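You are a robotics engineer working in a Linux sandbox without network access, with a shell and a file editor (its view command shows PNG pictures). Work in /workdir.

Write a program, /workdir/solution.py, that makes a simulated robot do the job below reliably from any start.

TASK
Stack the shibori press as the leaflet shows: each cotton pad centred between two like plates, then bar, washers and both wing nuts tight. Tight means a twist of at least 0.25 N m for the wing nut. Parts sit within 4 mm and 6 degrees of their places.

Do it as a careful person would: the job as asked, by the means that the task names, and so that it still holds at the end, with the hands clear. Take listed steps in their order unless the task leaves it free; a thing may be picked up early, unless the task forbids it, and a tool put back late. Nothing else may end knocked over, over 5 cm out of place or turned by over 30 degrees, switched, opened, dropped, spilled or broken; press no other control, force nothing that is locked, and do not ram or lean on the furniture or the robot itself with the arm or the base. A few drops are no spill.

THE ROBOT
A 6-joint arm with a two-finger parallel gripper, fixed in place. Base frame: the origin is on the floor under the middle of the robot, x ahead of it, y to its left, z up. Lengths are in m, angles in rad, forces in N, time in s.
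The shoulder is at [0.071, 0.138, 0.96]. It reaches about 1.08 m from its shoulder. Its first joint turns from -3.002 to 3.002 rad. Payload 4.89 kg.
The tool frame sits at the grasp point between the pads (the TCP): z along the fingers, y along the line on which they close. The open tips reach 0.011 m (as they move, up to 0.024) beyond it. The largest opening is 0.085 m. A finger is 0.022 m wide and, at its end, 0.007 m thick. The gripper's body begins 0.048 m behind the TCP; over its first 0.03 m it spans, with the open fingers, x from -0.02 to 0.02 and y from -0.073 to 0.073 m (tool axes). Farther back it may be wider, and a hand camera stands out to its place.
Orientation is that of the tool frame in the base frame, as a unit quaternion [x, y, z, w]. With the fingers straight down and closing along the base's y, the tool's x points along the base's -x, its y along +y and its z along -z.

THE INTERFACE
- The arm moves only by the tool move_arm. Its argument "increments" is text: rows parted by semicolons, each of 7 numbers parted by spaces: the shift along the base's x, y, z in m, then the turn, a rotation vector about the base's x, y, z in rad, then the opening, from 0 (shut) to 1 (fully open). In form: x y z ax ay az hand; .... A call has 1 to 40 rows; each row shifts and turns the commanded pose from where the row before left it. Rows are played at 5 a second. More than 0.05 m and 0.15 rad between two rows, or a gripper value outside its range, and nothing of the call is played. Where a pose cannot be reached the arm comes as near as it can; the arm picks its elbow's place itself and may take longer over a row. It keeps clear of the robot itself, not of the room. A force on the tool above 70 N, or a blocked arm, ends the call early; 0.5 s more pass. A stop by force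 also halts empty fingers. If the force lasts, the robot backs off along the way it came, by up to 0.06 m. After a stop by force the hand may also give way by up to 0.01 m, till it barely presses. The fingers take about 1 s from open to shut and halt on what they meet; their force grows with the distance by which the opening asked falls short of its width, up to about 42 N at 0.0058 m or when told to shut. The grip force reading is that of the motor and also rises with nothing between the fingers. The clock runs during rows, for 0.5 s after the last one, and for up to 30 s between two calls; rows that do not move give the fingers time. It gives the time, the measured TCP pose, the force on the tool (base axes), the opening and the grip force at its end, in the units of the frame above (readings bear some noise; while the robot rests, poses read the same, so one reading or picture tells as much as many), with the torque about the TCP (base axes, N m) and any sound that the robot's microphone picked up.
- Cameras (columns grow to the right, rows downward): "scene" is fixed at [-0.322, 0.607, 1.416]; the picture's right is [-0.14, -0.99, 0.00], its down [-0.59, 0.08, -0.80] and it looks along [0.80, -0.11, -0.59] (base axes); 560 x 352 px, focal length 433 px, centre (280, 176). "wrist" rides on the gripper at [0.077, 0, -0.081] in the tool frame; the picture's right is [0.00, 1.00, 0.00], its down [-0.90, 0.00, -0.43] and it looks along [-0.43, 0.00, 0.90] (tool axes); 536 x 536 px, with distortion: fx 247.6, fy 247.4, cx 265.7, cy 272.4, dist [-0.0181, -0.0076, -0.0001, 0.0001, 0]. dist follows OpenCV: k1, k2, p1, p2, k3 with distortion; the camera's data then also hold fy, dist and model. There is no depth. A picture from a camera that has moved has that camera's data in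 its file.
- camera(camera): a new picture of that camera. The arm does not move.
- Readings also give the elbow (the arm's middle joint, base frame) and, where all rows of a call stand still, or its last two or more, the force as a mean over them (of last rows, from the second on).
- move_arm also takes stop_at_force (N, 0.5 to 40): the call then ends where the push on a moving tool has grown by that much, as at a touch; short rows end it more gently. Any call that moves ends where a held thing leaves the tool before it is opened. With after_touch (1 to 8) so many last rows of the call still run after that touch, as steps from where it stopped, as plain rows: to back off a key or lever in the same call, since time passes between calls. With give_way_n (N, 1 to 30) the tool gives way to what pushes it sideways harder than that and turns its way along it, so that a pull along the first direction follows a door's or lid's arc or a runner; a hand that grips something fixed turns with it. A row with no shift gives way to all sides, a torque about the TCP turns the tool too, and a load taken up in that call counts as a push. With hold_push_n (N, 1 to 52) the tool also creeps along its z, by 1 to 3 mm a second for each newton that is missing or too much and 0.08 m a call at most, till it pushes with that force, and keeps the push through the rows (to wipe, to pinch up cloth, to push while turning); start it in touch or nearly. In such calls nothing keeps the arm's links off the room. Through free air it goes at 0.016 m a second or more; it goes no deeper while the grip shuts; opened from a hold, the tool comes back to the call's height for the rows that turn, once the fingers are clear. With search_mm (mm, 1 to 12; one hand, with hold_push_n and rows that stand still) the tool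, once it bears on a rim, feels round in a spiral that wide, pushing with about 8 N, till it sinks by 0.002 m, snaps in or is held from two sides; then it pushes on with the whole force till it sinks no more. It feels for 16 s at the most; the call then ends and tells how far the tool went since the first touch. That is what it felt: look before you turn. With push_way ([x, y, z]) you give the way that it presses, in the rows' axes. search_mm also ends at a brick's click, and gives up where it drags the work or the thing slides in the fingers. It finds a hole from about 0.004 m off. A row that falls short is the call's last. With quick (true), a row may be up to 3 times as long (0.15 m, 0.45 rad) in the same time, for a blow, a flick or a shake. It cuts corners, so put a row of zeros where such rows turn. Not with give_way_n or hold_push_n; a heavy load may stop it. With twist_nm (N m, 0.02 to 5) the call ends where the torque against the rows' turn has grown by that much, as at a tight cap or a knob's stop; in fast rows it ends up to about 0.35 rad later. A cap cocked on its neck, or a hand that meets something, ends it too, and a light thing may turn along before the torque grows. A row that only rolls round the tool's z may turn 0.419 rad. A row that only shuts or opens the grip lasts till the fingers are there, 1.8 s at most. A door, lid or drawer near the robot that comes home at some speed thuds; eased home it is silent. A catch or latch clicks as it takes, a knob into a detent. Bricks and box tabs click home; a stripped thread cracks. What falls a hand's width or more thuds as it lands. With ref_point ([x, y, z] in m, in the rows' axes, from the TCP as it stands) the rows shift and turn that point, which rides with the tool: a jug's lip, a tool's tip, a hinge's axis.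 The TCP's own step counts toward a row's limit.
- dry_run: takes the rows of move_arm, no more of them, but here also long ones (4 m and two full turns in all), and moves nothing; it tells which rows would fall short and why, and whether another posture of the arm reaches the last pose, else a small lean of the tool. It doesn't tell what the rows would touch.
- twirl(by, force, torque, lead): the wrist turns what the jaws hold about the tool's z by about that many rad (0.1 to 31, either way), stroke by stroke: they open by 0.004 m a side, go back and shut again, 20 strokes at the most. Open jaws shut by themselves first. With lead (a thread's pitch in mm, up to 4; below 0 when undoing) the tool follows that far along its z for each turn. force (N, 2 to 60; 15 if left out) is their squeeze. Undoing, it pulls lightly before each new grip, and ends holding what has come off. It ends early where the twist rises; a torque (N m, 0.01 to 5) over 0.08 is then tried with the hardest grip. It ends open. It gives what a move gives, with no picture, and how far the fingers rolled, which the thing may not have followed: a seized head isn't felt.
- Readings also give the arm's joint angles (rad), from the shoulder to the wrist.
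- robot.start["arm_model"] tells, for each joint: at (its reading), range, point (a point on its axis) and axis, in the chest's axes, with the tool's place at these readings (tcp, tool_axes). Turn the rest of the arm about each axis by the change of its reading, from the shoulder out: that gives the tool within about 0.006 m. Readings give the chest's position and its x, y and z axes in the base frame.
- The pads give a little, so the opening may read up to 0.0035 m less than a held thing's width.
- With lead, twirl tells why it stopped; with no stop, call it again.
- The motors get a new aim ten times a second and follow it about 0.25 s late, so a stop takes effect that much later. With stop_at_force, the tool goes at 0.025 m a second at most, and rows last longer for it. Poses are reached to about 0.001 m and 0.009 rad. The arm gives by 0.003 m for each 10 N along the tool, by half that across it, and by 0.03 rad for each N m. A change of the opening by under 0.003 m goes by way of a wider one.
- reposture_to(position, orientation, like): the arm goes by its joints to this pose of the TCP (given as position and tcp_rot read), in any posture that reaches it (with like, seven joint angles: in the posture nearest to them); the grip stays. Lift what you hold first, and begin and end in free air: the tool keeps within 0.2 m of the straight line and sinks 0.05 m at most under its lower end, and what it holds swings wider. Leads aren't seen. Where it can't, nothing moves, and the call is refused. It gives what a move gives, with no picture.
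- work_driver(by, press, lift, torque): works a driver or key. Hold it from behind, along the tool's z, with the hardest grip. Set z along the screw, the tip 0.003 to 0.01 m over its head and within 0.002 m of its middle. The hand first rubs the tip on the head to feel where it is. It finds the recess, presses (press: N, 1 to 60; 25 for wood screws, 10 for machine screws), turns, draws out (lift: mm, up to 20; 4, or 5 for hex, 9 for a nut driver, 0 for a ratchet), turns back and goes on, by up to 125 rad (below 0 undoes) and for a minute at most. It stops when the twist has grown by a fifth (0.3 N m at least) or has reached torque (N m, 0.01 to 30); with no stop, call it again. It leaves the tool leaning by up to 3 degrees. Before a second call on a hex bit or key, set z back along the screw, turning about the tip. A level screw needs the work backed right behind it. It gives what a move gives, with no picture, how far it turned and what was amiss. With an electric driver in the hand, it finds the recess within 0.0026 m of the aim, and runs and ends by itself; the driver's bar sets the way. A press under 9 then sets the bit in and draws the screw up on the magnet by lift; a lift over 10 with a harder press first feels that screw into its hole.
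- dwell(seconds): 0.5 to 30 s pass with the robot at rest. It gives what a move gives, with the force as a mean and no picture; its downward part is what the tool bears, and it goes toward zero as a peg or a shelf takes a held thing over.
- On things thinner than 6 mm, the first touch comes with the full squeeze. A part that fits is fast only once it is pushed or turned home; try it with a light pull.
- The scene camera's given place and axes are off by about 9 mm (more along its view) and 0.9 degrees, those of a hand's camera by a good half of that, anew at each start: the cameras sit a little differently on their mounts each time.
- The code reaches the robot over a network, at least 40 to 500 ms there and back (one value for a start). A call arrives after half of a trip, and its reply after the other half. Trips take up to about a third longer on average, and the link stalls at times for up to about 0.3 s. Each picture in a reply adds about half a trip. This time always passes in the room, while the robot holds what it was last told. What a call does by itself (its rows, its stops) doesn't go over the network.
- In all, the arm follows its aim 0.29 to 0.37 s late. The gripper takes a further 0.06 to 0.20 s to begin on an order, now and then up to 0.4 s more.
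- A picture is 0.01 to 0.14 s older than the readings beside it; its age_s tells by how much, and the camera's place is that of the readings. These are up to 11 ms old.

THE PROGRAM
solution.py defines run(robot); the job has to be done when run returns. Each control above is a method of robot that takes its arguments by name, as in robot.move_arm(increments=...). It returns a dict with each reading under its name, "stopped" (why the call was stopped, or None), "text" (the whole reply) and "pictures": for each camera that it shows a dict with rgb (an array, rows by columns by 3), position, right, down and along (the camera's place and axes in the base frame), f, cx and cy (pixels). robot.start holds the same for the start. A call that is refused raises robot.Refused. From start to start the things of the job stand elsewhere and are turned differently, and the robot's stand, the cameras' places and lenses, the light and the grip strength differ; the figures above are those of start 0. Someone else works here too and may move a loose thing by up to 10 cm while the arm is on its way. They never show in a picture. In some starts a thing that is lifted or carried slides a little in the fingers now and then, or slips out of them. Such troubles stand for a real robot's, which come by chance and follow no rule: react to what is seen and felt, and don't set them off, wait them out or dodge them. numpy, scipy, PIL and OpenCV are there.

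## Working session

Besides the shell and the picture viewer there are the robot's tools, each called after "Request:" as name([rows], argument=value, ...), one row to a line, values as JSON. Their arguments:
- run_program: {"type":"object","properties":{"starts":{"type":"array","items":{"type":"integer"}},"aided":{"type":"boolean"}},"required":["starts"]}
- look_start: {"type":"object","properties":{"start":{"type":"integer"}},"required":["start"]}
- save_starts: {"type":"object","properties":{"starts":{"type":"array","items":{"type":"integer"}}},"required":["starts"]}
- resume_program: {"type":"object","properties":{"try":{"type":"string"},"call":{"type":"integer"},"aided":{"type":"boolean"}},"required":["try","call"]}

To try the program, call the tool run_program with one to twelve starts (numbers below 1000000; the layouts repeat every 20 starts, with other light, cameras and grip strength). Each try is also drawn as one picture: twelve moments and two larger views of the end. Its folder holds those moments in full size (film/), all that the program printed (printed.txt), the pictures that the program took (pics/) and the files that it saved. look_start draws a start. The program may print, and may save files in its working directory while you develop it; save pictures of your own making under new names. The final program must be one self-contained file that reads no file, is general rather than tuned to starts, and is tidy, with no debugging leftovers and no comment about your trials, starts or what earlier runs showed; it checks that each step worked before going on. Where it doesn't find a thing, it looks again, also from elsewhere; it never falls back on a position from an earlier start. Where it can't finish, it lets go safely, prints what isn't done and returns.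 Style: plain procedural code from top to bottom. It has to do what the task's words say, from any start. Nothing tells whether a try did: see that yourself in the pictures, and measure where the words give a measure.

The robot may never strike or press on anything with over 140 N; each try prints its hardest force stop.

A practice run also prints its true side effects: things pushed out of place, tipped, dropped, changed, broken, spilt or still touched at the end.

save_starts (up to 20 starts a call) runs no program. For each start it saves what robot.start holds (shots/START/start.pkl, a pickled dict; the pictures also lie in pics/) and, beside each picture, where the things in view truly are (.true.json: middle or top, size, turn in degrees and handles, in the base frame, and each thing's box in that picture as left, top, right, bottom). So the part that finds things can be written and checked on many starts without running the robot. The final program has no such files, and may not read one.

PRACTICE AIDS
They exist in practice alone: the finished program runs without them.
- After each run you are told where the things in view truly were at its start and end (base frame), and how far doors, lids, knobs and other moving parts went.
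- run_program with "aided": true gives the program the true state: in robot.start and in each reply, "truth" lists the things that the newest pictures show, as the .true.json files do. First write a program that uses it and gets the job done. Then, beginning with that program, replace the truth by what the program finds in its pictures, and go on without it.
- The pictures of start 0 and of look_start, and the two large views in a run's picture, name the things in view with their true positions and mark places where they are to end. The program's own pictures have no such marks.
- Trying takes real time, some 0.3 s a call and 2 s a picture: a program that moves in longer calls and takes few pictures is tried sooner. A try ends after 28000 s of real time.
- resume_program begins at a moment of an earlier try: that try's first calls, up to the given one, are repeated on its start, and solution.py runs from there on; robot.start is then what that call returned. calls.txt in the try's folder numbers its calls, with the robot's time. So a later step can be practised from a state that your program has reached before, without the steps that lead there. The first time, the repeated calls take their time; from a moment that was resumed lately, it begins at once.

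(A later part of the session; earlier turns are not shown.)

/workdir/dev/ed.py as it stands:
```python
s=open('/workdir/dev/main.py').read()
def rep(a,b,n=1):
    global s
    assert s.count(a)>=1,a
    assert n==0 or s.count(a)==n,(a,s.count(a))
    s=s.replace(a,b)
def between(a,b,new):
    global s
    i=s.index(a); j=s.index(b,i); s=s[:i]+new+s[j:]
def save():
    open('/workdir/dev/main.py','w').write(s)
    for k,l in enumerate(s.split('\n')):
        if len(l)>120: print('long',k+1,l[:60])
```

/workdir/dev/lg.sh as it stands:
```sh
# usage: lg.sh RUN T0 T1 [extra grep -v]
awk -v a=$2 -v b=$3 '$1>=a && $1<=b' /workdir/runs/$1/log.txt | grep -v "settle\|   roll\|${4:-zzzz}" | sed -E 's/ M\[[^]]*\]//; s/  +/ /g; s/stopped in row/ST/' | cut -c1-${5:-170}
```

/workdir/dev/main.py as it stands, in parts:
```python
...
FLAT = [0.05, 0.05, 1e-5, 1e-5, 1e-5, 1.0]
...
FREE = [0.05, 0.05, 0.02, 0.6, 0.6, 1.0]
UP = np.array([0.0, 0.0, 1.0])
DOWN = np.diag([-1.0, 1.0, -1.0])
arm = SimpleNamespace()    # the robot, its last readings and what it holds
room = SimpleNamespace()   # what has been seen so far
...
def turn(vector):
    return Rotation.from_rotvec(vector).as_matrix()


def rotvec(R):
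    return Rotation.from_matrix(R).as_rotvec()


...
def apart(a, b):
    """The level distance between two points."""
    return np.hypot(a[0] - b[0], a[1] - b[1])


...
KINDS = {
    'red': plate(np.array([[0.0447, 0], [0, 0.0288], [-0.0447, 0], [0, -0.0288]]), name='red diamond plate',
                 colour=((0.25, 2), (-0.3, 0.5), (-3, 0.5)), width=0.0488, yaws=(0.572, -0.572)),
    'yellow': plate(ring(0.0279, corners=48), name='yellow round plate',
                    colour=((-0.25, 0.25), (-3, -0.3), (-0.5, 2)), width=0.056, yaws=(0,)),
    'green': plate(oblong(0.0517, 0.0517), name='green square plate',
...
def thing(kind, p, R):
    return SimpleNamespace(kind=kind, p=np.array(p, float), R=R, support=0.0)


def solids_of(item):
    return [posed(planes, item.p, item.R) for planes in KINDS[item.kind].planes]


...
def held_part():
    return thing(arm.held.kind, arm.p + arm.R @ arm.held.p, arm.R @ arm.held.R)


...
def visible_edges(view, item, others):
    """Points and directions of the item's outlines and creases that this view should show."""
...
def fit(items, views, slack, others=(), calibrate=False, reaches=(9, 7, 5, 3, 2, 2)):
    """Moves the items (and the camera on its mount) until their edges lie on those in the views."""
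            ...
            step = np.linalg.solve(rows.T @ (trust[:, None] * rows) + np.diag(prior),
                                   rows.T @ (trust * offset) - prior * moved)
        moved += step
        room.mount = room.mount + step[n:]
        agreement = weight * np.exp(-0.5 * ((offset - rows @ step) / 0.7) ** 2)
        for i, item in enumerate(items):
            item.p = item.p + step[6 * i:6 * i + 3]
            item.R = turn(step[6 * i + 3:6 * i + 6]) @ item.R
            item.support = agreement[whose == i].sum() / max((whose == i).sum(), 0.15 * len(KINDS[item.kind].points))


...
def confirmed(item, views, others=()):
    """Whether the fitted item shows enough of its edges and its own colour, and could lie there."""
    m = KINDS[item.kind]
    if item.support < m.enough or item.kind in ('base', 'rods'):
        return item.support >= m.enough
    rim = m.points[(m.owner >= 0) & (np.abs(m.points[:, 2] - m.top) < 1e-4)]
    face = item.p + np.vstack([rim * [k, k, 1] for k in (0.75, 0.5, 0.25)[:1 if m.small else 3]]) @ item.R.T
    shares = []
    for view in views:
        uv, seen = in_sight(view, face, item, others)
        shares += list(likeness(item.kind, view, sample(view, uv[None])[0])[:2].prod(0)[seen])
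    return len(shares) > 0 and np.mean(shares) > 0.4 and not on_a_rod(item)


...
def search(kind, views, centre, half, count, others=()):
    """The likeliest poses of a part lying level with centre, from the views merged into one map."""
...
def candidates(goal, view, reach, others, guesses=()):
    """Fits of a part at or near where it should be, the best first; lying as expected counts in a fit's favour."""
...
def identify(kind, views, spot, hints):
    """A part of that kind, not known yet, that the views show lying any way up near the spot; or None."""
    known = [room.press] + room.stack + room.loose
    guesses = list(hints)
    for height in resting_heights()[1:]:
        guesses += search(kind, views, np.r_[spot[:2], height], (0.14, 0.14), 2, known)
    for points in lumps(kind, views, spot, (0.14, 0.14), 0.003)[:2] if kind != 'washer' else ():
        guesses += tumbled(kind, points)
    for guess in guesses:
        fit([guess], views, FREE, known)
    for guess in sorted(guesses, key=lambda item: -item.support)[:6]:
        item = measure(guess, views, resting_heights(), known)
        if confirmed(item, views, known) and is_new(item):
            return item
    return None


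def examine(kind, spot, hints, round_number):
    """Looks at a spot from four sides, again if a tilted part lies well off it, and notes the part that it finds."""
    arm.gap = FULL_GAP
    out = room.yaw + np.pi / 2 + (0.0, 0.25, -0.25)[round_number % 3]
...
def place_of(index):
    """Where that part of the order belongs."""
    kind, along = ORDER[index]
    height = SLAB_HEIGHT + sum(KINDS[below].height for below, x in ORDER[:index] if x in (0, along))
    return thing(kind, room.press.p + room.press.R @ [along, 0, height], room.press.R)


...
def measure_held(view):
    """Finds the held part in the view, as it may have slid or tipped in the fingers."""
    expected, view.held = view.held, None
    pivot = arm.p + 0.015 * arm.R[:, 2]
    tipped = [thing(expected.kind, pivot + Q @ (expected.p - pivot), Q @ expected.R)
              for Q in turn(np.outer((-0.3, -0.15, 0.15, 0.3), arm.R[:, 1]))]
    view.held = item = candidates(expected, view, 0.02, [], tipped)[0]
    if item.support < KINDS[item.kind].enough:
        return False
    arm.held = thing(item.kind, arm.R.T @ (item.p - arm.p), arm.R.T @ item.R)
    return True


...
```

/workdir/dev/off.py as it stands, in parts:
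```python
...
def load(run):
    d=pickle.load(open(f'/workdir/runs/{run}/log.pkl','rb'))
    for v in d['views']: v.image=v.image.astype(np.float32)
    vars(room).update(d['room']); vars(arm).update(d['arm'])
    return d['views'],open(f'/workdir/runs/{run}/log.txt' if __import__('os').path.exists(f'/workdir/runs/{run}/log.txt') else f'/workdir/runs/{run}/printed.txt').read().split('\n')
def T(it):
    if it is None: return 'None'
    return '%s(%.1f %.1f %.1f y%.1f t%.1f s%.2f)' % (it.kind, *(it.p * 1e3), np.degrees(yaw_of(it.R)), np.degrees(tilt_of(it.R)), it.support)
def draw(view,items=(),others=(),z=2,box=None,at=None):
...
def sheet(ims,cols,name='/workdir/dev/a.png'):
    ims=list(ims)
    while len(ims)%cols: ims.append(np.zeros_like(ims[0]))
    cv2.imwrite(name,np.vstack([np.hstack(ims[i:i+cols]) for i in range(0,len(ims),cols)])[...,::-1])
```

```bash
cd /workdir/dev && cat > t17.py <<'E'
from off import *
import glob
ims=[]
for run in ('020_start32','020_start34','020_start35','020_start36','020_start37','020_start39'):
    V,L=load(run); k=None; n=0; press=None
    full=room.stack
    for l in L:
        m=re.search(r'PRESS base\((\S+) (\S+) (\S+) y(\S+)',l)
        if m: a=[float(x) for x in m.groups()]; room.press=thing('base',np.array(a[:3])/1e3,turn(np.radians(a[3])*UP))
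        m=re.search(r'pic (\d+)',l)
        if m: k=int(m.group(1))
        m=re.search(r'inspect (\d+) .*True',l)
        if m: n=int(m.group(1))+1
        if 'PRESS MOVED' in l:
            st=[place_of(i) for i in range(n)]
            v=V[k]; p=thing('base',room.press.p,room.press.R); fit([p],[v],FLAT,st,reaches=(5,3,2,2))
            print(run,l,k,n,T(room.press),T(p),len(visible_edges(v,p,st)[0]),len(KINDS['base'].points))
            ims.append(draw(v,[room.press],st,z=1.5,box=(400,560),at=room.press.p))
sheet(ims[:8],4)
E
python3 t17.py
```

```text
020_start32  731.9   PRESS MOVED 47 9 base(579.2 412.7 748.7 y-42.6 t0.0 s0.00) base(580.7 412.1 748.7 y-42.7 t0.0 s0.22) 48 1392
020_start34  383.5   PRESS MOVED 31 4 base(522.4 362.1 748.6 y-133.1 t0.0 s0.00) base(523.4 360.8 748.6 y-134.8 t0.0 s0.44) 133 1392
020_start34  468.3   PRESS MOVED 44 5 base(522.1 362.0 748.6 y-132.8 t0.0 s0.00) base(524.1 362.3 748.6 y-133.2 t0.0 s0.41) 112 1392
020_start35 1075.7   PRESS MOVED 78 9 base(656.3 505.2 749.2 y-46.9 t0.0 s0.00) base(658.0 505.2 749.2 y-47.2 t0.0 s0.24) 90 1392
020_start36  668.6   PRESS MOVED 46 7 base(367.9 464.4 749.0 y-45.3 t0.0 s0.00) base(369.5 464.8 749.0 y-44.1 t0.0 s0.31) 117 1392
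020_start36 1036.2   PRESS MOVED 82 9 base(367.8 464.2 749.0 y-45.3 t0.0 s0.00) base(367.7 462.9 749.0 y-45.5 t0.0 s0.21) 49 1392
020_start37  352.1   PRESS MOVED 26 4 base(505.7 491.2 748.4 y-116.9 t0.0 s0.00) base(503.2 491.5 748.4 y-114.7 t0.0 s0.39) 131 1392
020_start39  798.6   PRESS MOVED 51 9 base(543.7 496.8 748.5 y-44.3 t0.0 s0.00) base(545.7 496.7 748.5 y-44.4 t0.0 s0.25) 92 1392
```

View /workdir/dev/a.png

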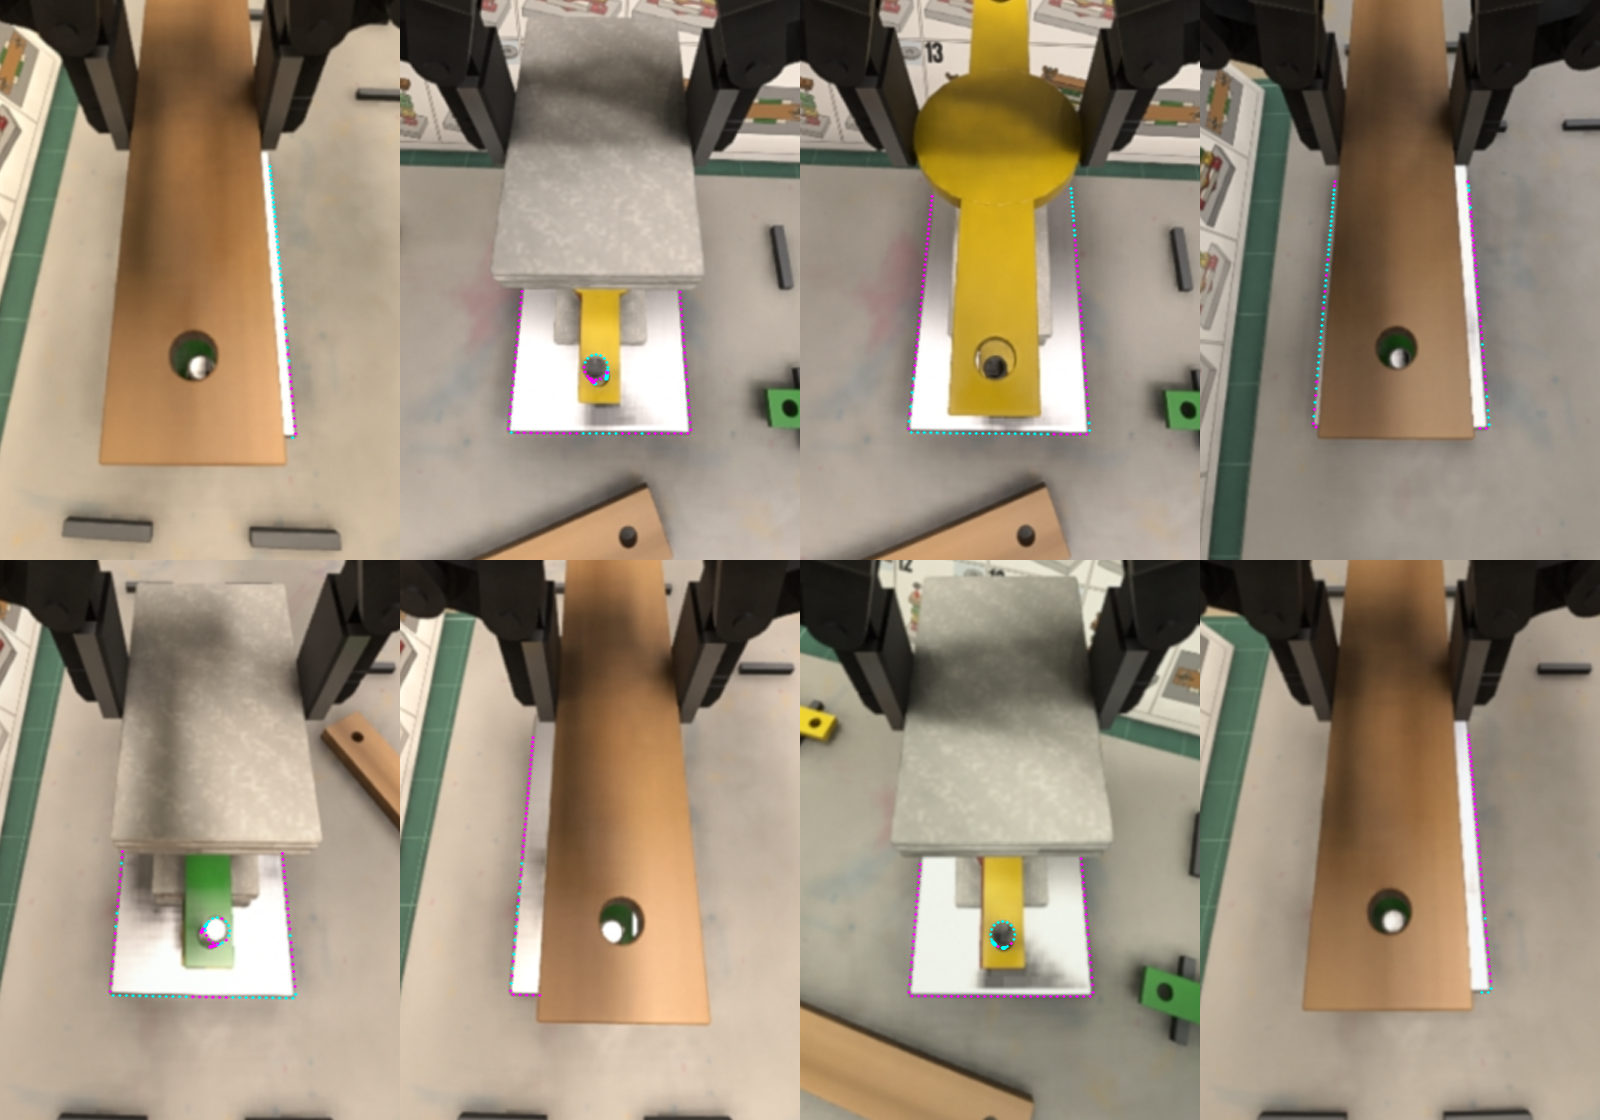

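```bash
cd /workdir && sh dev/lg.sh 020_start37 340 1000 "pic\|lumps\|False$" 150 | head -75
```

```text
 352.1 held [-0.1 -0.2 21.9] rot[ 0.1 -0.1 -0.1] s0.71
 352.1 PRESS MOVED
 392.9 conf base(506.4 491.5 748.4 y62.5 t0.0 s0.52) True
 392.9 conf rods(505.5 491.4 748.4 y63.2 t0.0 s0.57) True
 392.9 PRESS base(505.5 491.4 748.4 y-116.8 t0.0 s0.52)
 397.7 HELD NOT SEEN [-0.1 -0.2 21.9] rot[ 0.1 -0.1 -0.1] s0.50
 402.0 HELD NOT SEEN [-0.1 -0.2 21.9] rot[ 0.1 -0.1 -0.1] s0.51
 406.3 HELD NOT SEEN [-0.1 -0.2 21.9] rot[ 0.1 -0.1 -0.1] s0.49
 406.3 PLACE FAILED 4 p[505.1 490.7 941.2] F[ 0.5 0. -0.4] gap55.9 z-goal 110.9
 422.1 lower True p[673.9 383.9 785.6] F[-0.1 -0.7 0.9] gap55.9 ST 10: the force on the tool changed by as much 
 424.0 set_aside None p[673.7 384. 785.5] F[-0.3 0.9 0.2] gap80.8 
 443.4 conf pad(672.9 384.0 753.6 y-45.3 t5.8 s0.83) True
 443.4 EXAMINE pad [674.4 384.4 953.3] 39 pad(672.9 384.0 753.6 y-45.3 t5.8 s0.83) []
 465.9 conf pad(674.8 384.4 748.4 y-46.3 t0.0 s0.60) True
 476.2 conf pad(673.2 384.4 753.5 y-45.4 t5.6 s0.83) True
 496.2 held [ 0.3 -0.3 22.1] rot[0.2 0. 0.3] s0.67
 505.1 lower True p[506. 492.5 830.9] F[-0.1 0.3 2.1] gap56.1 ST 3: the force on the tool changed by as much a
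 505.1 place 4 p[506. 492.5 830.9] F[-0.1 0.3 2.1] gap56.1 ST 3: the force on the tool changed by as much a z-goal 0.4
 512.7 conf pad(505.5 491.2 808.4 y-116.9 t0.0 s0.73) True
 512.7 inspect 4 pad(505.5 491.2 808.4 y-116.9 t0.0 s0.73) (array([ 0.1, 0.1, -0. ]), True)
 524.1 conf yellow(362.7 694.5 757.4 y-45.0 t0.0 s0.87) True
 540.2 DROPPED 5 f0.93 [495. 504.9 953.2]
 540.2 PLACE FAILED 5 p[495. 504.9 953.2] F[-0.4 0.1 -0.4] gap0.0 z-goal 109.9
 559.2 conf yellow(433.0 574.5 748.4 y60.6 t0.0 s0.74) True
 559.2 EXAMINE yellow [495. 504.9 953.3] 48 yellow(433.0 574.5 748.4 y60.6 t0.0 s0.74) []
 581.1 inspect 5 None None
 581.1 pad_shifted True
 646.6 EXAMINE pad [577.1 626.9 864.1] 61 None []
 672.5 EXAMINE pad [413.7 757.6 873.8] 65 None []
 700.7 EXAMINE pad [725.2 435. 857.6] 69 None []
 726.8 conf pad(462.4 524.9 764.5 y55.9 t24.6 s0.58) True
 726.8 conf pad(462.4 524.9 764.6 y55.9 t24.6 s0.59) True
 726.8 conf pad(462.4 524.9 764.5 y55.9 t24.5 s0.59) True
 726.8 EXAMINE pad [505.5 491.4 748.4] 73 None []
 726.8 AGAIN pad 0 bar(376.5 397.3 748.4 y-45.0 t0.0 s0.74) green(599.4 309.2 757.4 y-44.9 t0.0 s0.79) green(214.0 545.8 757.4 y-45.0 t0.0 s0.81) pad(
 809.3 EXAMINE pad [560. 642.5 864.3] 83 None []
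 835.5 conf pad(459.9 527.8 750.2 y56.8 t5.6 s0.63) True
 835.5 conf pad(462.7 524.5 765.1 y55.7 t25.3 s0.58) True
 835.5 conf pad(462.7 524.4 765.2 y55.7 t25.4 s0.58) True
 835.5 EXAMINE pad [461.4 553.1 760.8] 87 None []
 861.4 conf pad(462.2 524.2 765.3 y55.6 t25.3 s0.66) True
 861.4 conf pad(462.2 524.8 761.8 y56.4 t18.9 s0.60) True
 861.4 conf pad(462.2 524.2 765.3 y55.7 t25.3 s0.65) True
 861.4 EXAMINE pad [564.7 548. 823.4] 91 None []
 888.1 conf pad(462.4 524.7 764.6 y55.6 t24.8 s0.57) True
 888.1 conf pad(462.4 524.7 764.8 y55.7 t24.8 s0.57) True
 888.1 conf pad(462.4 524.7 764.7 y55.7 t24.7 s0.57) True
 888.1 EXAMINE pad [505.5 491.4 748.4] 95 None []
 888.1 AGAIN pad 1 bar(376.5 397.3 748.4 y-45.0 t0.0 s0.74) green(599.4 309.2 757.4 y-44.9 t0.0 s0.79) green(214.0 545.8 757.4 y-45.0 t0.0 s0.81) pad(
 961.0 EXAMINE pad [494.9 697.9 860.9] 105 None []
 983.6 EXAMINE pad [699.3 514.9 870.8] 109 None []
```

```bash
cd /workdir && sh dev/lg.sh 020_start38 355 1100 "pic\|lumps\|False$" 160 | head -70
```

```text
 361.0 DROPPED 4 f0.06 [807.7 271.8 953.7]
 361.0 PLACE FAILED 4 p[807.7 271.8 953.7] F[ 0.6 0. -0.5] gap0.0 z-goal 123.1
 378.3 conf pad(802.5 276.1 748.7 y37.1 t0.0 s0.79) True
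 378.3 EXAMINE pad [807.7 271.8 953.7] 26 pad(802.5 276.1 748.7 y37.1 t0.0 s0.79) []
 410.8 PICK FAILED pad(802.5 276.1 748.7 y37.1 t0.0 s0.79) p[788.7 255.5 957.1] F[-0.6 -0.9 -0.8] gap84.9 none
 425.7 conf pad(765.1 210.5 748.7 y37.0 t0.0 s0.78) True
 425.7 EXAMINE pad [788.7 255.5 957.1] 33 pad(765.1 210.5 748.7 y37.0 t0.0 s0.78) []
 448.4 conf pad(765.7 211.0 748.7 y37.0 t0.0 s0.70) True
 463.8 held [ 1. 1.4 21.4] rot[0.2 0.2 0.3] s0.69
 476.0 lower False p[513.9 464.5 829.9] F[ 0.4 -1.1 3.6] gap56.1 
 476.0 place 4 p[513.9 464.5 829.9] F[ 0.4 -1.1 3.6] gap56.1 z-goal -0.2
 484.2 conf pad(513.1 466.6 808.7 y-44.9 t0.0 s0.73) True
 484.2 inspect 4 pad(513.1 466.6 808.7 y-44.9 t0.0 s0.73) (array([-1.6, -0.4, -0. ]), True)
 498.9 conf yellow(397.4 659.5 757.7 y-44.9 t0.0 s0.90) True
 520.8 held [ 0.3 1.1 21. ] rot[ -0.5 -0.2 -179.8] s0.89
 529.8 lower False p[514.5 464.6 912.8] F[-0.3 -0.1 -0.3] gap56.4 
 529.8 entered p[514.5 464.6 912.8] F[-0.3 -0.1 -0.3] gap56.4 
 536.0 lower True p[513.7 464.4 843.8] F[ 0.5 -0.2 0. ] gap56.4 ST 25: the force on the tool changed by as much 
 536.0 place 5 p[513.7 464.4 843.8] F[ 0.5 -0.2 0. ] gap56.4 ST 25: the force on the tool changed by as much z-goal 0.1
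 543.9 conf yellow(513.9 466.0 822.7 y-44.8 t0.0 s0.90) True
 543.9 inspect 5 yellow(513.9 466.0 822.7 y-44.8 t0.0 s0.90) (array([-0.6, -0.3, -0. ]), True)
 555.6 conf green(635.3 275.3 757.7 y-45.1 t0.0 s0.78) True
 572.7 held [-1.2 1.5 26.2] rot[-0.1 0.8 0. ] s0.88
 583.0 lower False p[513.2 465.8 918.6] F[ 0.2 0.5 -1.2] gap52.2 
 583.0 entered p[513.2 465.8 918.6] F[ 0.2 0.5 -1.2] gap52.2 
 588.4 lower False p[512.3 466.2 856.2] F[ 0.1 -0.4 3.2] gap52.2 
 588.4 place 6 p[512.3 466.2 856.2] F[ 0.1 -0.4 3.2] gap52.2 z-goal -0.6
 596.7 conf green(514.3 466.4 830.7 y-44.6 t0.0 s0.89) True
 596.7 inspect 6 green(514.3 466.4 830.7 y-44.6 t0.0 s0.89) (array([-0.6, 0.3, -0. ]), True)
 609.8 conf pad(660.5 92.1 748.7 y45.1 t0.0 s0.74) True
 627.9 DROPPED 7 f0.83 [538.5 403.6 953. ]
 627.9 PLACE FAILED 7 p[538.5 403.6 953. ] F[0. 0.3 0.2] gap0.2 z-goal 92.4
 649.3 conf pad(498.5 355.5 748.7 y-41.4 t0.0 s0.84) True
 649.3 EXAMINE pad [538.6 403.6 954. ] 47 pad(498.5 355.5 748.7 y-41.4 t0.0 s0.84) []
 671.4 conf pad(499.3 355.4 748.7 y-41.5 t0.0 s0.82) True
 682.4 PICK FAILED pad(498.5 355.5 748.7 y-41.4 t0.0 s0.84) p[500.7 355.8 787.7] F[-1.3 -0.3 2.8] gap64.9 ST 3: the force on the tool changed by as much a none
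 703.8 conf pad(498.5 355.4 748.7 y-41.4 t0.0 s0.83) True
 703.8 EXAMINE pad [499.6 355. 953.8] 52 pad(498.5 355.4 748.7 y-41.4 t0.0 s0.83) []
 725.7 conf pad(499.3 355.5 748.7 y-41.6 t0.0 s0.75) True
 736.8 PICK FAILED pad(498.5 355.4 748.7 y-41.4 t0.0 s0.83) p[500.2 356.3 787.9] F[0.4 0. 4.1] gap64.9 ST 3: the force on the tool changed by as much a none
 757.4 conf pad(498.5 355.6 748.7 y-41.5 t0.0 s0.85) True
 757.4 EXAMINE pad [499.3 356.4 953.4] 57 pad(498.5 355.6 748.7 y-41.5 t0.0 s0.85) []
 757.4 clearest 108 None
 757.4 clearest 200 (0, array([498.5, 355.6, 786.1]), array([ 0., 0., -100.]))
 783.2 lower True p[498.5 356.3 786.8] F[-0.3 -0.8 -0.8] gap0.1 ST 10: the force on the tool changed by as much 
 788.9 drag None p[467. 323.3 807.1] F[ 0. -0.3 0.3] gap0.1 
 788.9 shift_aside None p[467. 323.3 807.1] F[ 0. -0.3 0.3] gap0.1 
 812.6 conf pad(493.3 350.5 748.7 y-42.2 t0.0 s0.88) True
 812.6 EXAMINE pad [466.3 323.5 953.4] 61 pad(493.3 350.5 748.7 y-42.2 t0.0 s0.88) []
 833.5 conf pad(494.1 350.2 748.7 y-42.1 t0.0 s0.78) True
 837.4 PICK FAILED pad(493.3 350.5 748.7 y-42.2 t0.0 s0.88) p[494.1 350.7 786.6] F[-0.2 -0.4 2.1] gap70.6 ST 3: the force on the tool changed by as much a none
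 858.9 conf pad(493.2 350.3 748.7 y-42.3 t0.0 s0.85) True
 858.9 EXAMINE pad [492.6 349.9 954.5] 66 pad(493.2 350.3 748.7 y-42.3 t0.0 s0.85) []
 878.7 conf pad(493.9 350.1 748.7 y-42.1 t0.0 s0.81) True
 882.5 PICK FAILED pad(493.2 350.3 748.7 y-42.3 t0.0 s0.85) p[494. 350.3 786.9] F[-0.5 -1.3 1.7] gap70.3 ST 3: the force on the tool changed by as much a none
 903.1 conf pad(493.2 350.4 748.7 y-42.2 t0.0 s0.88) True
 903.1 EXAMINE pad [494.8 350.9 952.9] 71 pad(493.2 350.4 748.7 y-42.2 t0.0 s0.88) []
 903.1 clearest 108 None
 903.1 clearest 200 (0, array([496.7, 350.4, 788.2]), array([ 29.6, 0.2, -95.5]))
 927.8 lower True p[496.4 350.7 788.9] F[1. 0.8 0.2] gap0.2 ST 9: the force on the tool changed by as much a
 933.6 drag None p[465.3 317.8 809.4] F[ 0.3 0.2 -0.5] gap0.2 
 933.6 shift_aside None p[465.3 317.8 809.4] F[ 0.3 0.2 -0.5] gap0.2 
 956.0 conf pad(487.4 342.5 748.7 y-47.3 t0.0 s0.88) True
 956.0 conf pad(487.4 342.5 748.7 y132.7 t0.0 s0.88) True
 956.0 conf pad(487.4 342.5 748.7 y132.7 t0.0 s0.88) True
 956.0 conf pad(487.4 342.5 748.7 y132.7 t0.0 s0.88) True
 956.0 conf pad(487.4 342.5 748.7 y-47.3 t0.0 s0.88) True
 956.0 conf pad(487.4 342.5 748.7 y-47.3 t0.0 s0.88) True
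 956.0 EXAMINE pad [455.8 318.2 954.4] 75 None []
1040.9 EXAMINE pad [599.8 607.9 867.2] 85 None []
```

```bash
cd /workdir/dev && sh lg.sh 020_start37 390 407 | head; cat > t18.py <<'E'
from off import *
V,L=load('020_start37')
it=thing('pad',[0.4624,0.5247,0.7647],np.eye(3))
ims=[draw(V[k],z=2,box=(400,400),at=[0.446,0.533,0.773]) for k in (73,74,75,76,87,88,89,90)]
ims+=[draw(V[k],[V[k].held],z=1.3,box=(400,400),at=V[k].held.p) for k in (26,36,37,45) if V[k].held]
sheet(ims,4)
E
python3 t18.py
```

```text
 392.9 pic 35
 392.9 conf base(506.4 491.5 748.4 y62.5 t0.0 s0.52) True
 392.9 conf rods(505.5 491.4 748.4 y63.2 t0.0 s0.57) True
 392.9 PRESS base(505.5 491.4 748.4 y-116.8 t0.0 s0.52)
 397.7 pic 36
 397.7 HELD NOT SEEN [-0.1 -0.2 21.9] rot[ 0.1 -0.1 -0.1] s0.50
 402.0 pic 37
 402.0 HELD NOT SEEN [-0.1 -0.2 21.9] rot[ 0.1 -0.1 -0.1] s0.51
 406.3 pic 38
 406.3 HELD NOT SEEN [-0.1 -0.2 21.9] rot[ 0.1 -0.1 -0.1] s0.49
```

View /workdir/dev/a.png

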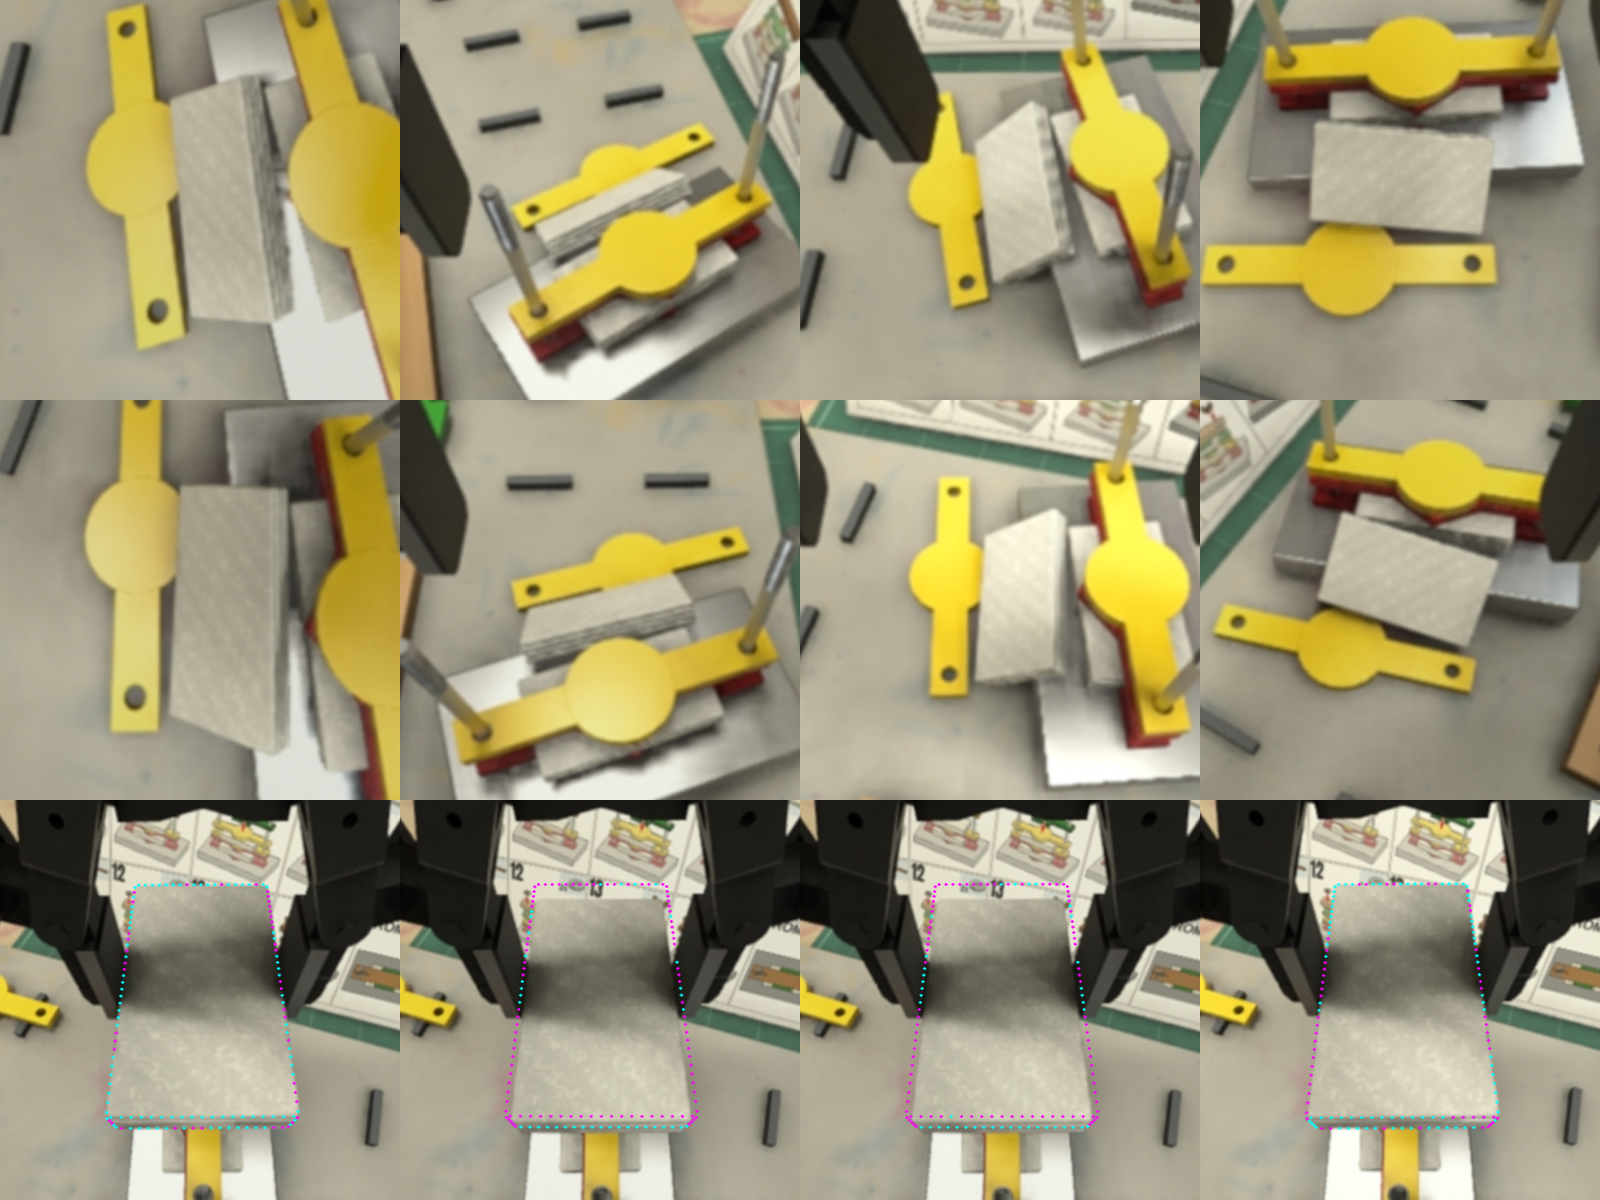

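```bash
cd /workdir/dev && cat > e1.py <<'E'
from ed import *
rep("max((whose == i).sum(), 0.15 * len(KINDS[item.kind].points))","max((whose == i).sum(), 60)")
rep("def solids_of(item):",'''def swung(item, pivot, vector):
    Q = turn(vector)
    return thing(item.kind, pivot + Q @ (item.p - pivot), Q @ item.R)


def solids_of(item):''')
between("    pivot = arm.p + 0.015 * arm.R[:, 2]","    if item.support <",'''    slid = [swung(thing(expected.kind, expected.p + sag * arm.R[:, 2], expected.R), arm.p + 0.015 * arm.R[:, 2],
                  angle * arm.R[:, 1]) for sag, angle in product((0, 0.005), (-0.3, -0.15, 0, 0.15, 0.3))]
    view.held = item = candidates(expected, view, 0.02, [], slid[:2] + slid[3:])[0]
''')
rep("slid[:2] + slid[3:]","slid")
rep("""        fit([guess], views, FREE, known)
    for guess in sorted(guesses, key=lambda item: -item.support)[:6]:
""","""        fit([guess], views, FREE, known)
    # A part that leans is often matched along one edge only, so it is also tried rolled about its edges.
    m, best = KINDS[kind], []
    for guess in sorted(guesses, key=lambda item: -item.support):
        if guess.support < 0.7 and not m.small and all(apart(guess.p, other.p) > 0.01 for other in best):
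            best.append(guess)
    for guess, side, roll in product(best[:3], (-1, 1), (-1.2, -0.8, -0.4, 0.4, 0.8, 1.2)):
        guesses.append(swung(guess, guess.p + guess.R @ [0, side * m.width / 2, m.top], roll * guess.R[:, 0]))
        fit(guesses[-1:], views, FREE, known)
    for guess in sorted(guesses, key=lambda item: -item.support)[:6]:
""")
save()
E
python3 e1.py; cat > t18.py <<'E'
from off import *
import time,json
V,L=load('020_start37')
room.stack=room.stack[:4]
print([T(x) for x in room.loose])
for k,c in ((73,[.5055,.4914,0]),(87,[.4614,.5531,0]),(91,[.5647,.548,0]),(95,[.5055,.4914,0])):
    t=time.time(); it=identify('pad',V[k:k+4],np.array(c),[]); print(k,T(it),it and (it.p+0.007*it.R[:,2])*1e3,'%.0fs'%(time.time()-t))
j=json.load(open('/workdir/start0/pics/000_wrist.json')); A0=np.array([j[x] for x in('right','down','along')]).T
ims=[]
for k in (26,36,37,38):
    v=V[k]; arm.R=v.axes@(DOWN.T@A0).T; arm.p=v.eye-arm.R@arm.eye
    arm.held=thing('pad',[0,0,0.0219],DOWN); v.held=held_part()
    print(measure_held(v),arm.held.p*1e3,np.degrees(rotvec(DOWN@arm.held.R)),v.held.support)
    ims.append(draw(v,[v.held],z=1.3,box=(400,400),at=v.held.p))
sheet(ims,4)
E
python3 t18.py
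```

```text
['pad(447.6 531.3 766.6 y53.2 t16.2 s0.76)', 'bar(376.5 397.3 748.4 y-45.0 t0.0 s0.74)', 'green(599.4 309.2 757.4 y-44.9 t0.0 s0.79)', 'green(214.0 545.8 757.4 y-45.0 t0.0 s0.81)', 'pad(625.5 125.9 748.4 y45.0 t0.0 s0.70)', 'nut(210.4 747.5 748.4 y-44.7 t0.0 s0.61)', 'nut(259.9 797.0 748.4 y-45.3 t0.0 s0.59)', 'washer(157.1 694.4 757.4 y-45.8 t0.0 s0.66)', 'washer(107.3 645.0 757.4 y-48.5 t0.0 s0.66)', 'yellow(433.0 574.5 748.4 y60.6 t0.0 s0.74)', 'washer(109.0 644.6 763.8 y-44.8 t0.3 s0.88)']
73 None None 15s
87 None None 15s
91 None None 13s
95 None None 12s
True [-0.4  0.2 21.9] [ 0.1 -0.1 -0.2] 0.7068724413464125
True [-0.5  0.1 28.8] [ 0.   0.2 -0. ] 0.639647973472304
True [-0.5  0.1 28.8] [ 0.1  0.2 -0. ] 0.6334305217107724
True [-0.5  0.1 28.8] [ 0.1  0.3 -0. ] 0.6203846632347784
```

View /workdir/dev/a.png

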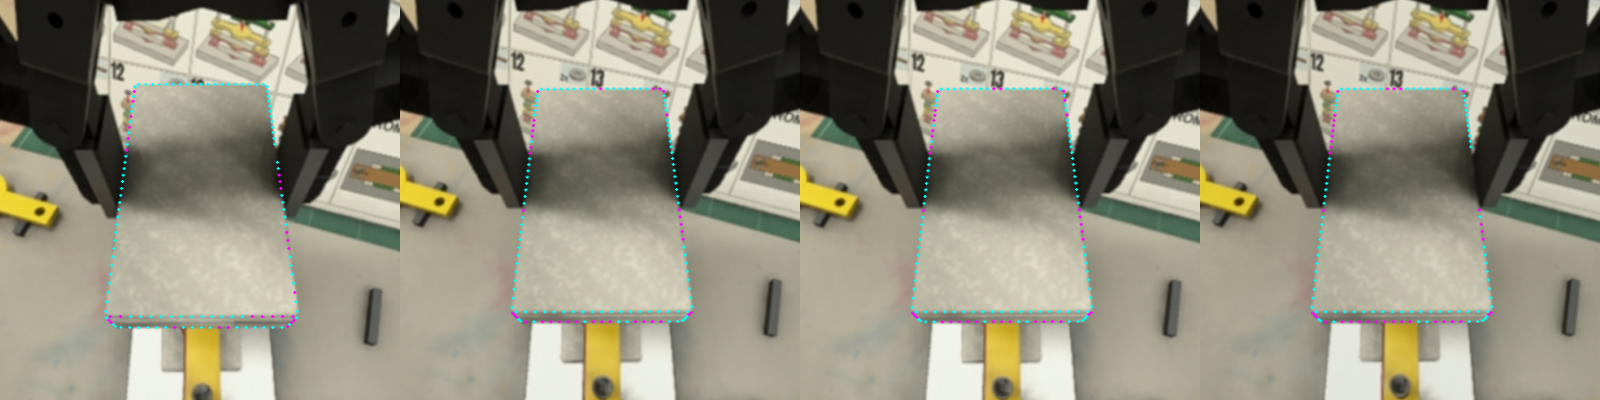

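```bash
cd /workdir/dev && grep -n "EXAMINE" ../runs/020_start37/log.txt | tail -3 | cut -c1-150; cat > t18.py <<'E'
from off import *
import time,json
V,L=load('020_start37')
room.stack=room.stack[:4]
room.loose=room.loose[1:-1]
ims=[]
for k,c in ((73,[.5055,.4914,0]),(87,[.4614,.5531,0]),(91,[.5647,.548,0]),(95,[.5055,.4914,0])):
    t=time.time(); it=identify('pad',V[k:k+4],np.array(c),[]); print(k,T(it),it and (it.p+0.007*it.R[:,2])*1e3,'%.0fs'%(time.time()-t))
    if it and k<90: ims+=[draw(v,[it],[room.press]+room.stack+room.loose,z=2,box=(320,320)) for v in V[k:k+4]]
if ims: sheet(ims,4)
E
python3 t18.py
```

```text
413:1427.0   EXAMINE pad [414.3 563.  951.9] 149 pad(447.7 531.0 766.7 y53.2 t16.1 s0.80) []
425:1477.1   EXAMINE pad [415.7 565.9 953.4] 153 pad(447.5 531.0 766.7 y53.3 t16.0 s0.75) []
437:1526.5   EXAMINE pad [414.6 563.5 952.7] 157 pad(447.6 531.3 766.6 y53.2 t16.2 s0.76) []
73 pad(461.3 524.9 770.6 y54.8 t38.4 s0.69) [457.4 526.8 776.1] 13s
87 pad(461.5 524.8 770.3 y54.7 t38.3 s0.68) [457.6 526.7 775.8] 14s
91 None None 15s
95 None None 16s
```

```bash
cd /workdir && sh dev/lg.sh 020_start37 1000 1600 "pic\|lumps\|conf\|None \[\]" 130 | head -40
```

```text
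1031.5 EXAMINE pad [505.5 491.4 748.4] 117 pad(461.3 524.8 770.6 y54.8 t38.3 s0.67) []
1031.5 AGAIN pad 2 pad(461.3 524.8 770.6 y54.8 t38.3 s0.67) bar(376.5 397.3 748.4 y-45.0 t0.0 s0.74) green(599.4 309.2 757.4 y-44.
1031.5 clearest 114 None
1031.5 clearest 200 (0, array([457.4, 526.8, 824.2]), array([ 0., 0., -100.]))
1056.4 lower True p[456. 528.1 808.6] F[-0.5 -0.4 0.2] gap0.2 ST 18: the force on the tool changed by as much 
1061.9 drag None p[417.7 548.1 828.7] F[ 0.7 -0.6 0.1] gap0.2 
1061.9 shift_aside None p[417.7 548.1 828.7] F[ 0.7 -0.6 0.1] gap0.2 
1082.2 EXAMINE pad [417.5 547.7 954. ] 121 pad(453.6 529.1 766.9 y53.1 t22.5 s0.76) []
1082.2 clearest 116 None
1082.2 clearest 200 (0, array([451.3, 530.4, 814.8]), array([ 0., 0., -100.]))
1105.7 lower True p[449.9 530.9 806.6] F[-0.1 0. 0.7] gap0.0 ST 14: the force on the tool changed by as much 
1111.2 drag None p[410.4 551.6 826.6] F[-0.4 0. 0.1] gap0.0 
1111.2 shift_aside None p[410.4 551.6 826.6] F[-0.4 0. 0.1] gap0.0 
1131.0 EXAMINE pad [409.6 551.8 954. ] 125 pad(453.3 529.1 766.9 y53.1 t22.3 s0.77) []
1131.0 clearest 114 None
1131.0 clearest 200 (0, array([459.9, 542.4, 815.4]), array([ 0., 0., -100.]))
1155.8 lower True p[457.9 542.6 807.3] F[ 0.1 -0.6 0.8] gap0.1 ST 14: the force on the tool changed by as much 
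1161.3 drag None p[418.4 563.7 826.2] F[-0.1 1. -0.2] gap0.1 
1161.3 shift_aside None p[418.4 563.7 826.2] F[-0.1 1. -0.2] gap0.1 
1181.0 EXAMINE pad [417.8 564.3 955.2] 129 pad(453.3 529.2 766.9 y53.1 t22.4 s0.74) []
1181.0 clearest 116 None
1181.0 clearest 200 (0, array([459.8, 542.6, 815.6]), array([ 0., 0., -100.]))
1203.4 lower True p[458.5 543.1 809.9] F[0.1 0.4 0.5] gap0.1 ST 14: the force on the tool changed by as much 
1208.9 drag None p[420.1 563.9 829.5] F[-0.2 0.7 -0.4] gap0.1 
1208.9 shift_aside None p[420.1 563.9 829.5] F[-0.2 0.7 -0.4] gap0.1 
1228.4 EXAMINE pad [419.4 562.7 953.3] 133 pad(453.0 529.0 767.2 y52.9 t22.3 s0.75) []
1228.4 clearest 118 None
1228.4 clearest 200 (0, array([459.5, 542.3, 816. ]), array([ 0., 0., -100.]))
1253.0 lower True p[460.2 544.8 809.9] F[-1.1 0.9 0.2] gap0.2 ST 14: the force on the tool changed by as much 
1258.5 drag None p[420.7 564.2 830.1] F[-0.5 0. -0.2] gap0.2 
1258.5 shift_aside None p[420.7 564.2 830.1] F[-0.5 0. -0.2] gap0.2 
1278.6 EXAMINE pad [419.5 563.1 954.5] 137 pad(452.5 529.5 767.2 y53.0 t21.7 s0.75) []
1278.6 clearest 116 None
1278.6 clearest 200 (0, array([459.2, 542.8, 815.5]), array([ 0., 0., -100.]))
1303.7 lower True p[456.8 543.7 809.1] F[ 0. 0.3 -0.4] gap0.1 ST 14: the force on the tool changed by as much 
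1309.1 drag None p[417.7 562.9 829.3] F[ 0.8 -0.1 0.2] gap0.1 
1309.1 shift_aside None p[417.7 562.9 829.3] F[ 0.8 -0.1 0.2] gap0.1 
1329.7 EXAMINE pad [418.6 562.2 954.2] 141 pad(452.5 529.6 766.7 y53.2 t21.3 s0.74) []
1329.7 clearest 118 None
1329.7 clearest 200 (0, array([459.1, 542.9, 814.9]), array([ 0., 0., -100.]))
```

View /workdir/dev/a.png

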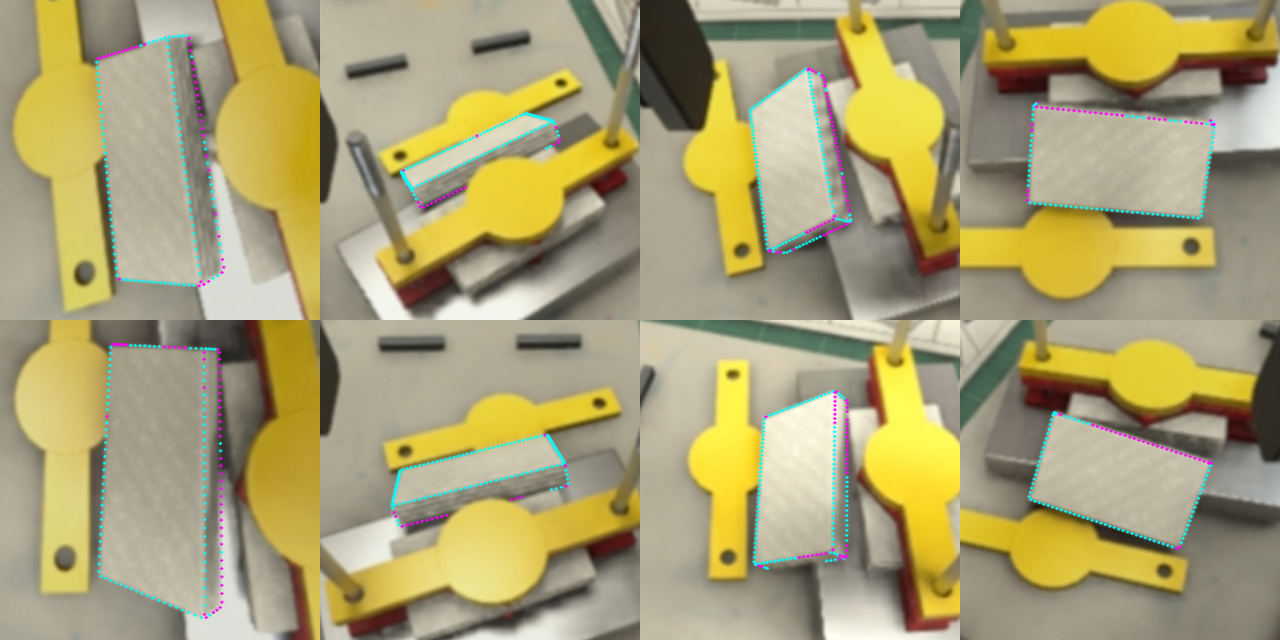

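```bash
cd /workdir && sh dev/lg.sh 020_start34 370 860 "pic\|lumps\|conf\|entered\|lower" 140 | head -48; echo; sh dev/lg.sh 020_start33 380 520 "pic\|lumps\|conf\|entered" 140
```

```text
 383.5 held [-0.1 -0.1 21.3] rot[ 0.2 0.2 -0. ] s0.70
 383.5 PRESS MOVED
 421.9 PRESS base(522.1 362.0 748.6 y-132.8 t0.0 s0.54)
 426.1 held [-0.1 -0.3 21.3] rot[ 0.2 0.2 -0. ] s0.72
 436.8 place 4 p[522. 362.3 830.1] F[-0.3 -0.1 0.4] gap55.8 ST 3: the force on the tool changed by as much a z-goal 0.2
 443.6 inspect 4 pad(522.1 361.5 808.6 y-132.6 t0.0 s0.78) (array([0.4, 0.4, 0. ]), True)
 468.3 held [-1. -0.2 21.1] rot[ 0.1 0.2 -179.9] s0.86
 468.3 PRESS MOVED
 507.4 PRESS base(522.2 362.2 748.6 y-133.0 t0.0 s0.55)
 511.7 held [-0.9 -0.4 21.1] rot[ -0.3 0.1 -180. ] s0.88
 522.8 place 5 p[521.1 362.1 843.7] F[-0.5 0.3 3.7] gap55.9 z-goal 0.0
 530.0 inspect 5 yellow(522.1 363.1 822.6 y-132.9 t0.0 s0.90) (array([-0.6, -0.7, -0. ]), True)
 556.5 DROPPED 6 f0.62 [552. 289.5 953.8]
 556.5 PLACE FAILED 6 p[552. 289.5 953.8] F[ 0.1 -0.9 0. ] gap0.2 z-goal 101.4
 571.9 EXAMINE green [552. 289.5 953.8] 57 green(558.7 279.6 762.3 y18.8 t17.0 s0.83) []
 610.5 held [ 0. -0.4 21.3] rot[-0. 0.3 0.1] s0.91
 622.1 place 6 p[522.9 362.8 852.7] F[ 0.6 -1.1 0. ] gap52.2 ST 22: the force on the tool changed by as much z-goal 0.8
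 628.7 inspect 6 green(523.5 362.6 830.6 y-133.2 t0.0 s0.87) (array([-1.3, 0.7, 0. ]), True)
 656.0 held [ 0.9 -0.3 22. ] rot[0.1 0.2 0. ] s0.71
 667.9 place 7 p[523.3 363.1 860.1] F[-0.2 0.5 0.6] gap56.0 ST 3: the force on the tool changed by as much a z-goal -0.5
 674.5 inspect 7 pad(522.3 361.6 838.6 y-133.0 t0.0 s0.75) (array([ 0.4, 0.5, -0. ]), True)
 703.0 DROPPED 8 f0.94 [502. 364.9 954.4]
 703.0 PLACE FAILED 8 p[502. 364.9 954.4] F[0.3 0.3 0.5] gap0.1 z-goal 79.7
 717.8 EXAMINE green [502. 364.9 954.4] 68 green(405.0 441.4 748.6 y35.8 t0.0 s0.83) []
 732.7 inspect 8 pad(522.0 361.2 838.6 y-131.8 t0.0 s0.78) (array([ 0.5, 0. , -0. ]), True)
 732.7 pad_shifted False
 754.8 held [-0.5 -0.2 22.1] rot[-0.2 0.1 -0.1] s0.85
 765.2 place 8 p[521.6 361.3 873.9] F[ 0.3 -0.3 0.6] gap52.1 ST 15: the force on the tool changed by as much z-goal -0.8
 771.9 inspect 8 green(521.9 361.4 852.6 y47.0 t0.0 s0.92) (array([0.7, 0.3, 0. ]), True)
 797.9 held [ 0.5 -0.3 24.2] rot[-0. -0.5 -0.1] s0.89
 807.9 place 9 p[522.6 363.4 884.8] F[-0.2 -0.4 1.6] gap35.9 ST 12: the force on the tool changed by as much z-goal 0.0
 814.3 inspect 9 bar(522.2 362.5 860.6 y-133.0 t0.0 s0.88) (array([-0.2, -0.3, 0. ]), True)
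 840.5 held [-0.7 -0.3 23.7] rot[-0.2 -0.2 0. ] s0.91
 849.8 place 10 p[569.1 413.3 897.4] F[1.8 1.2 2.4] gap22.3 z-goal -0.9
 856.6 inspect 10 washer(570.0 412.1 874.6 y-42.5 t0.0 s0.97) (array([ 0.9, 0.9, -0. ]), True)

 388.0 EXAMINE pad [774.1 375.2 953.7] 26 pad(785.7 368.4 748.4 y41.9 t0.0 s0.73) []
 426.5 held [-1.1 -0.3 22.2] rot[0.1 0. 0.3] s0.62
 436.2 lower True p[479. 570.7 830.5] F[ 0.1 -0.1 0.6] gap56.0 ST 3: the force on the tool changed by as much a
 436.2 place 4 p[479. 570.7 830.5] F[ 0.1 -0.1 0.6] gap56.0 ST 3: the force on the tool changed by as much a z-goal -0.1
 444.6 inspect 4 pad(478.6 569.7 808.4 y-46.3 t0.0 s0.60) (array([ 0.1, -0.7, -0. ]), True)
 471.9 held [-0.5 -0.6 21.7] rot[ 0.1 -0.1 0. ] s0.81
 485.1 lower False p[479.9 570.9 914.2] F[1. 0.9 0.4] gap56.0 
 491.3 lower True p[480.1 571.2 844.1] F[0. 0.4 0.6] gap56.0 ST 25: the force on the tool changed by as much 
 491.3 place 5 p[480.1 571.2 844.1] F[0. 0.4 0.6] gap56.0 ST 25: the force on the tool changed by as much z-goal 0.0
 499.3 inspect 5 yellow(479.5 570.1 822.4 y-44.8 t0.0 s0.88) (array([ 0.4, 0.2, -0. ]), True)
```

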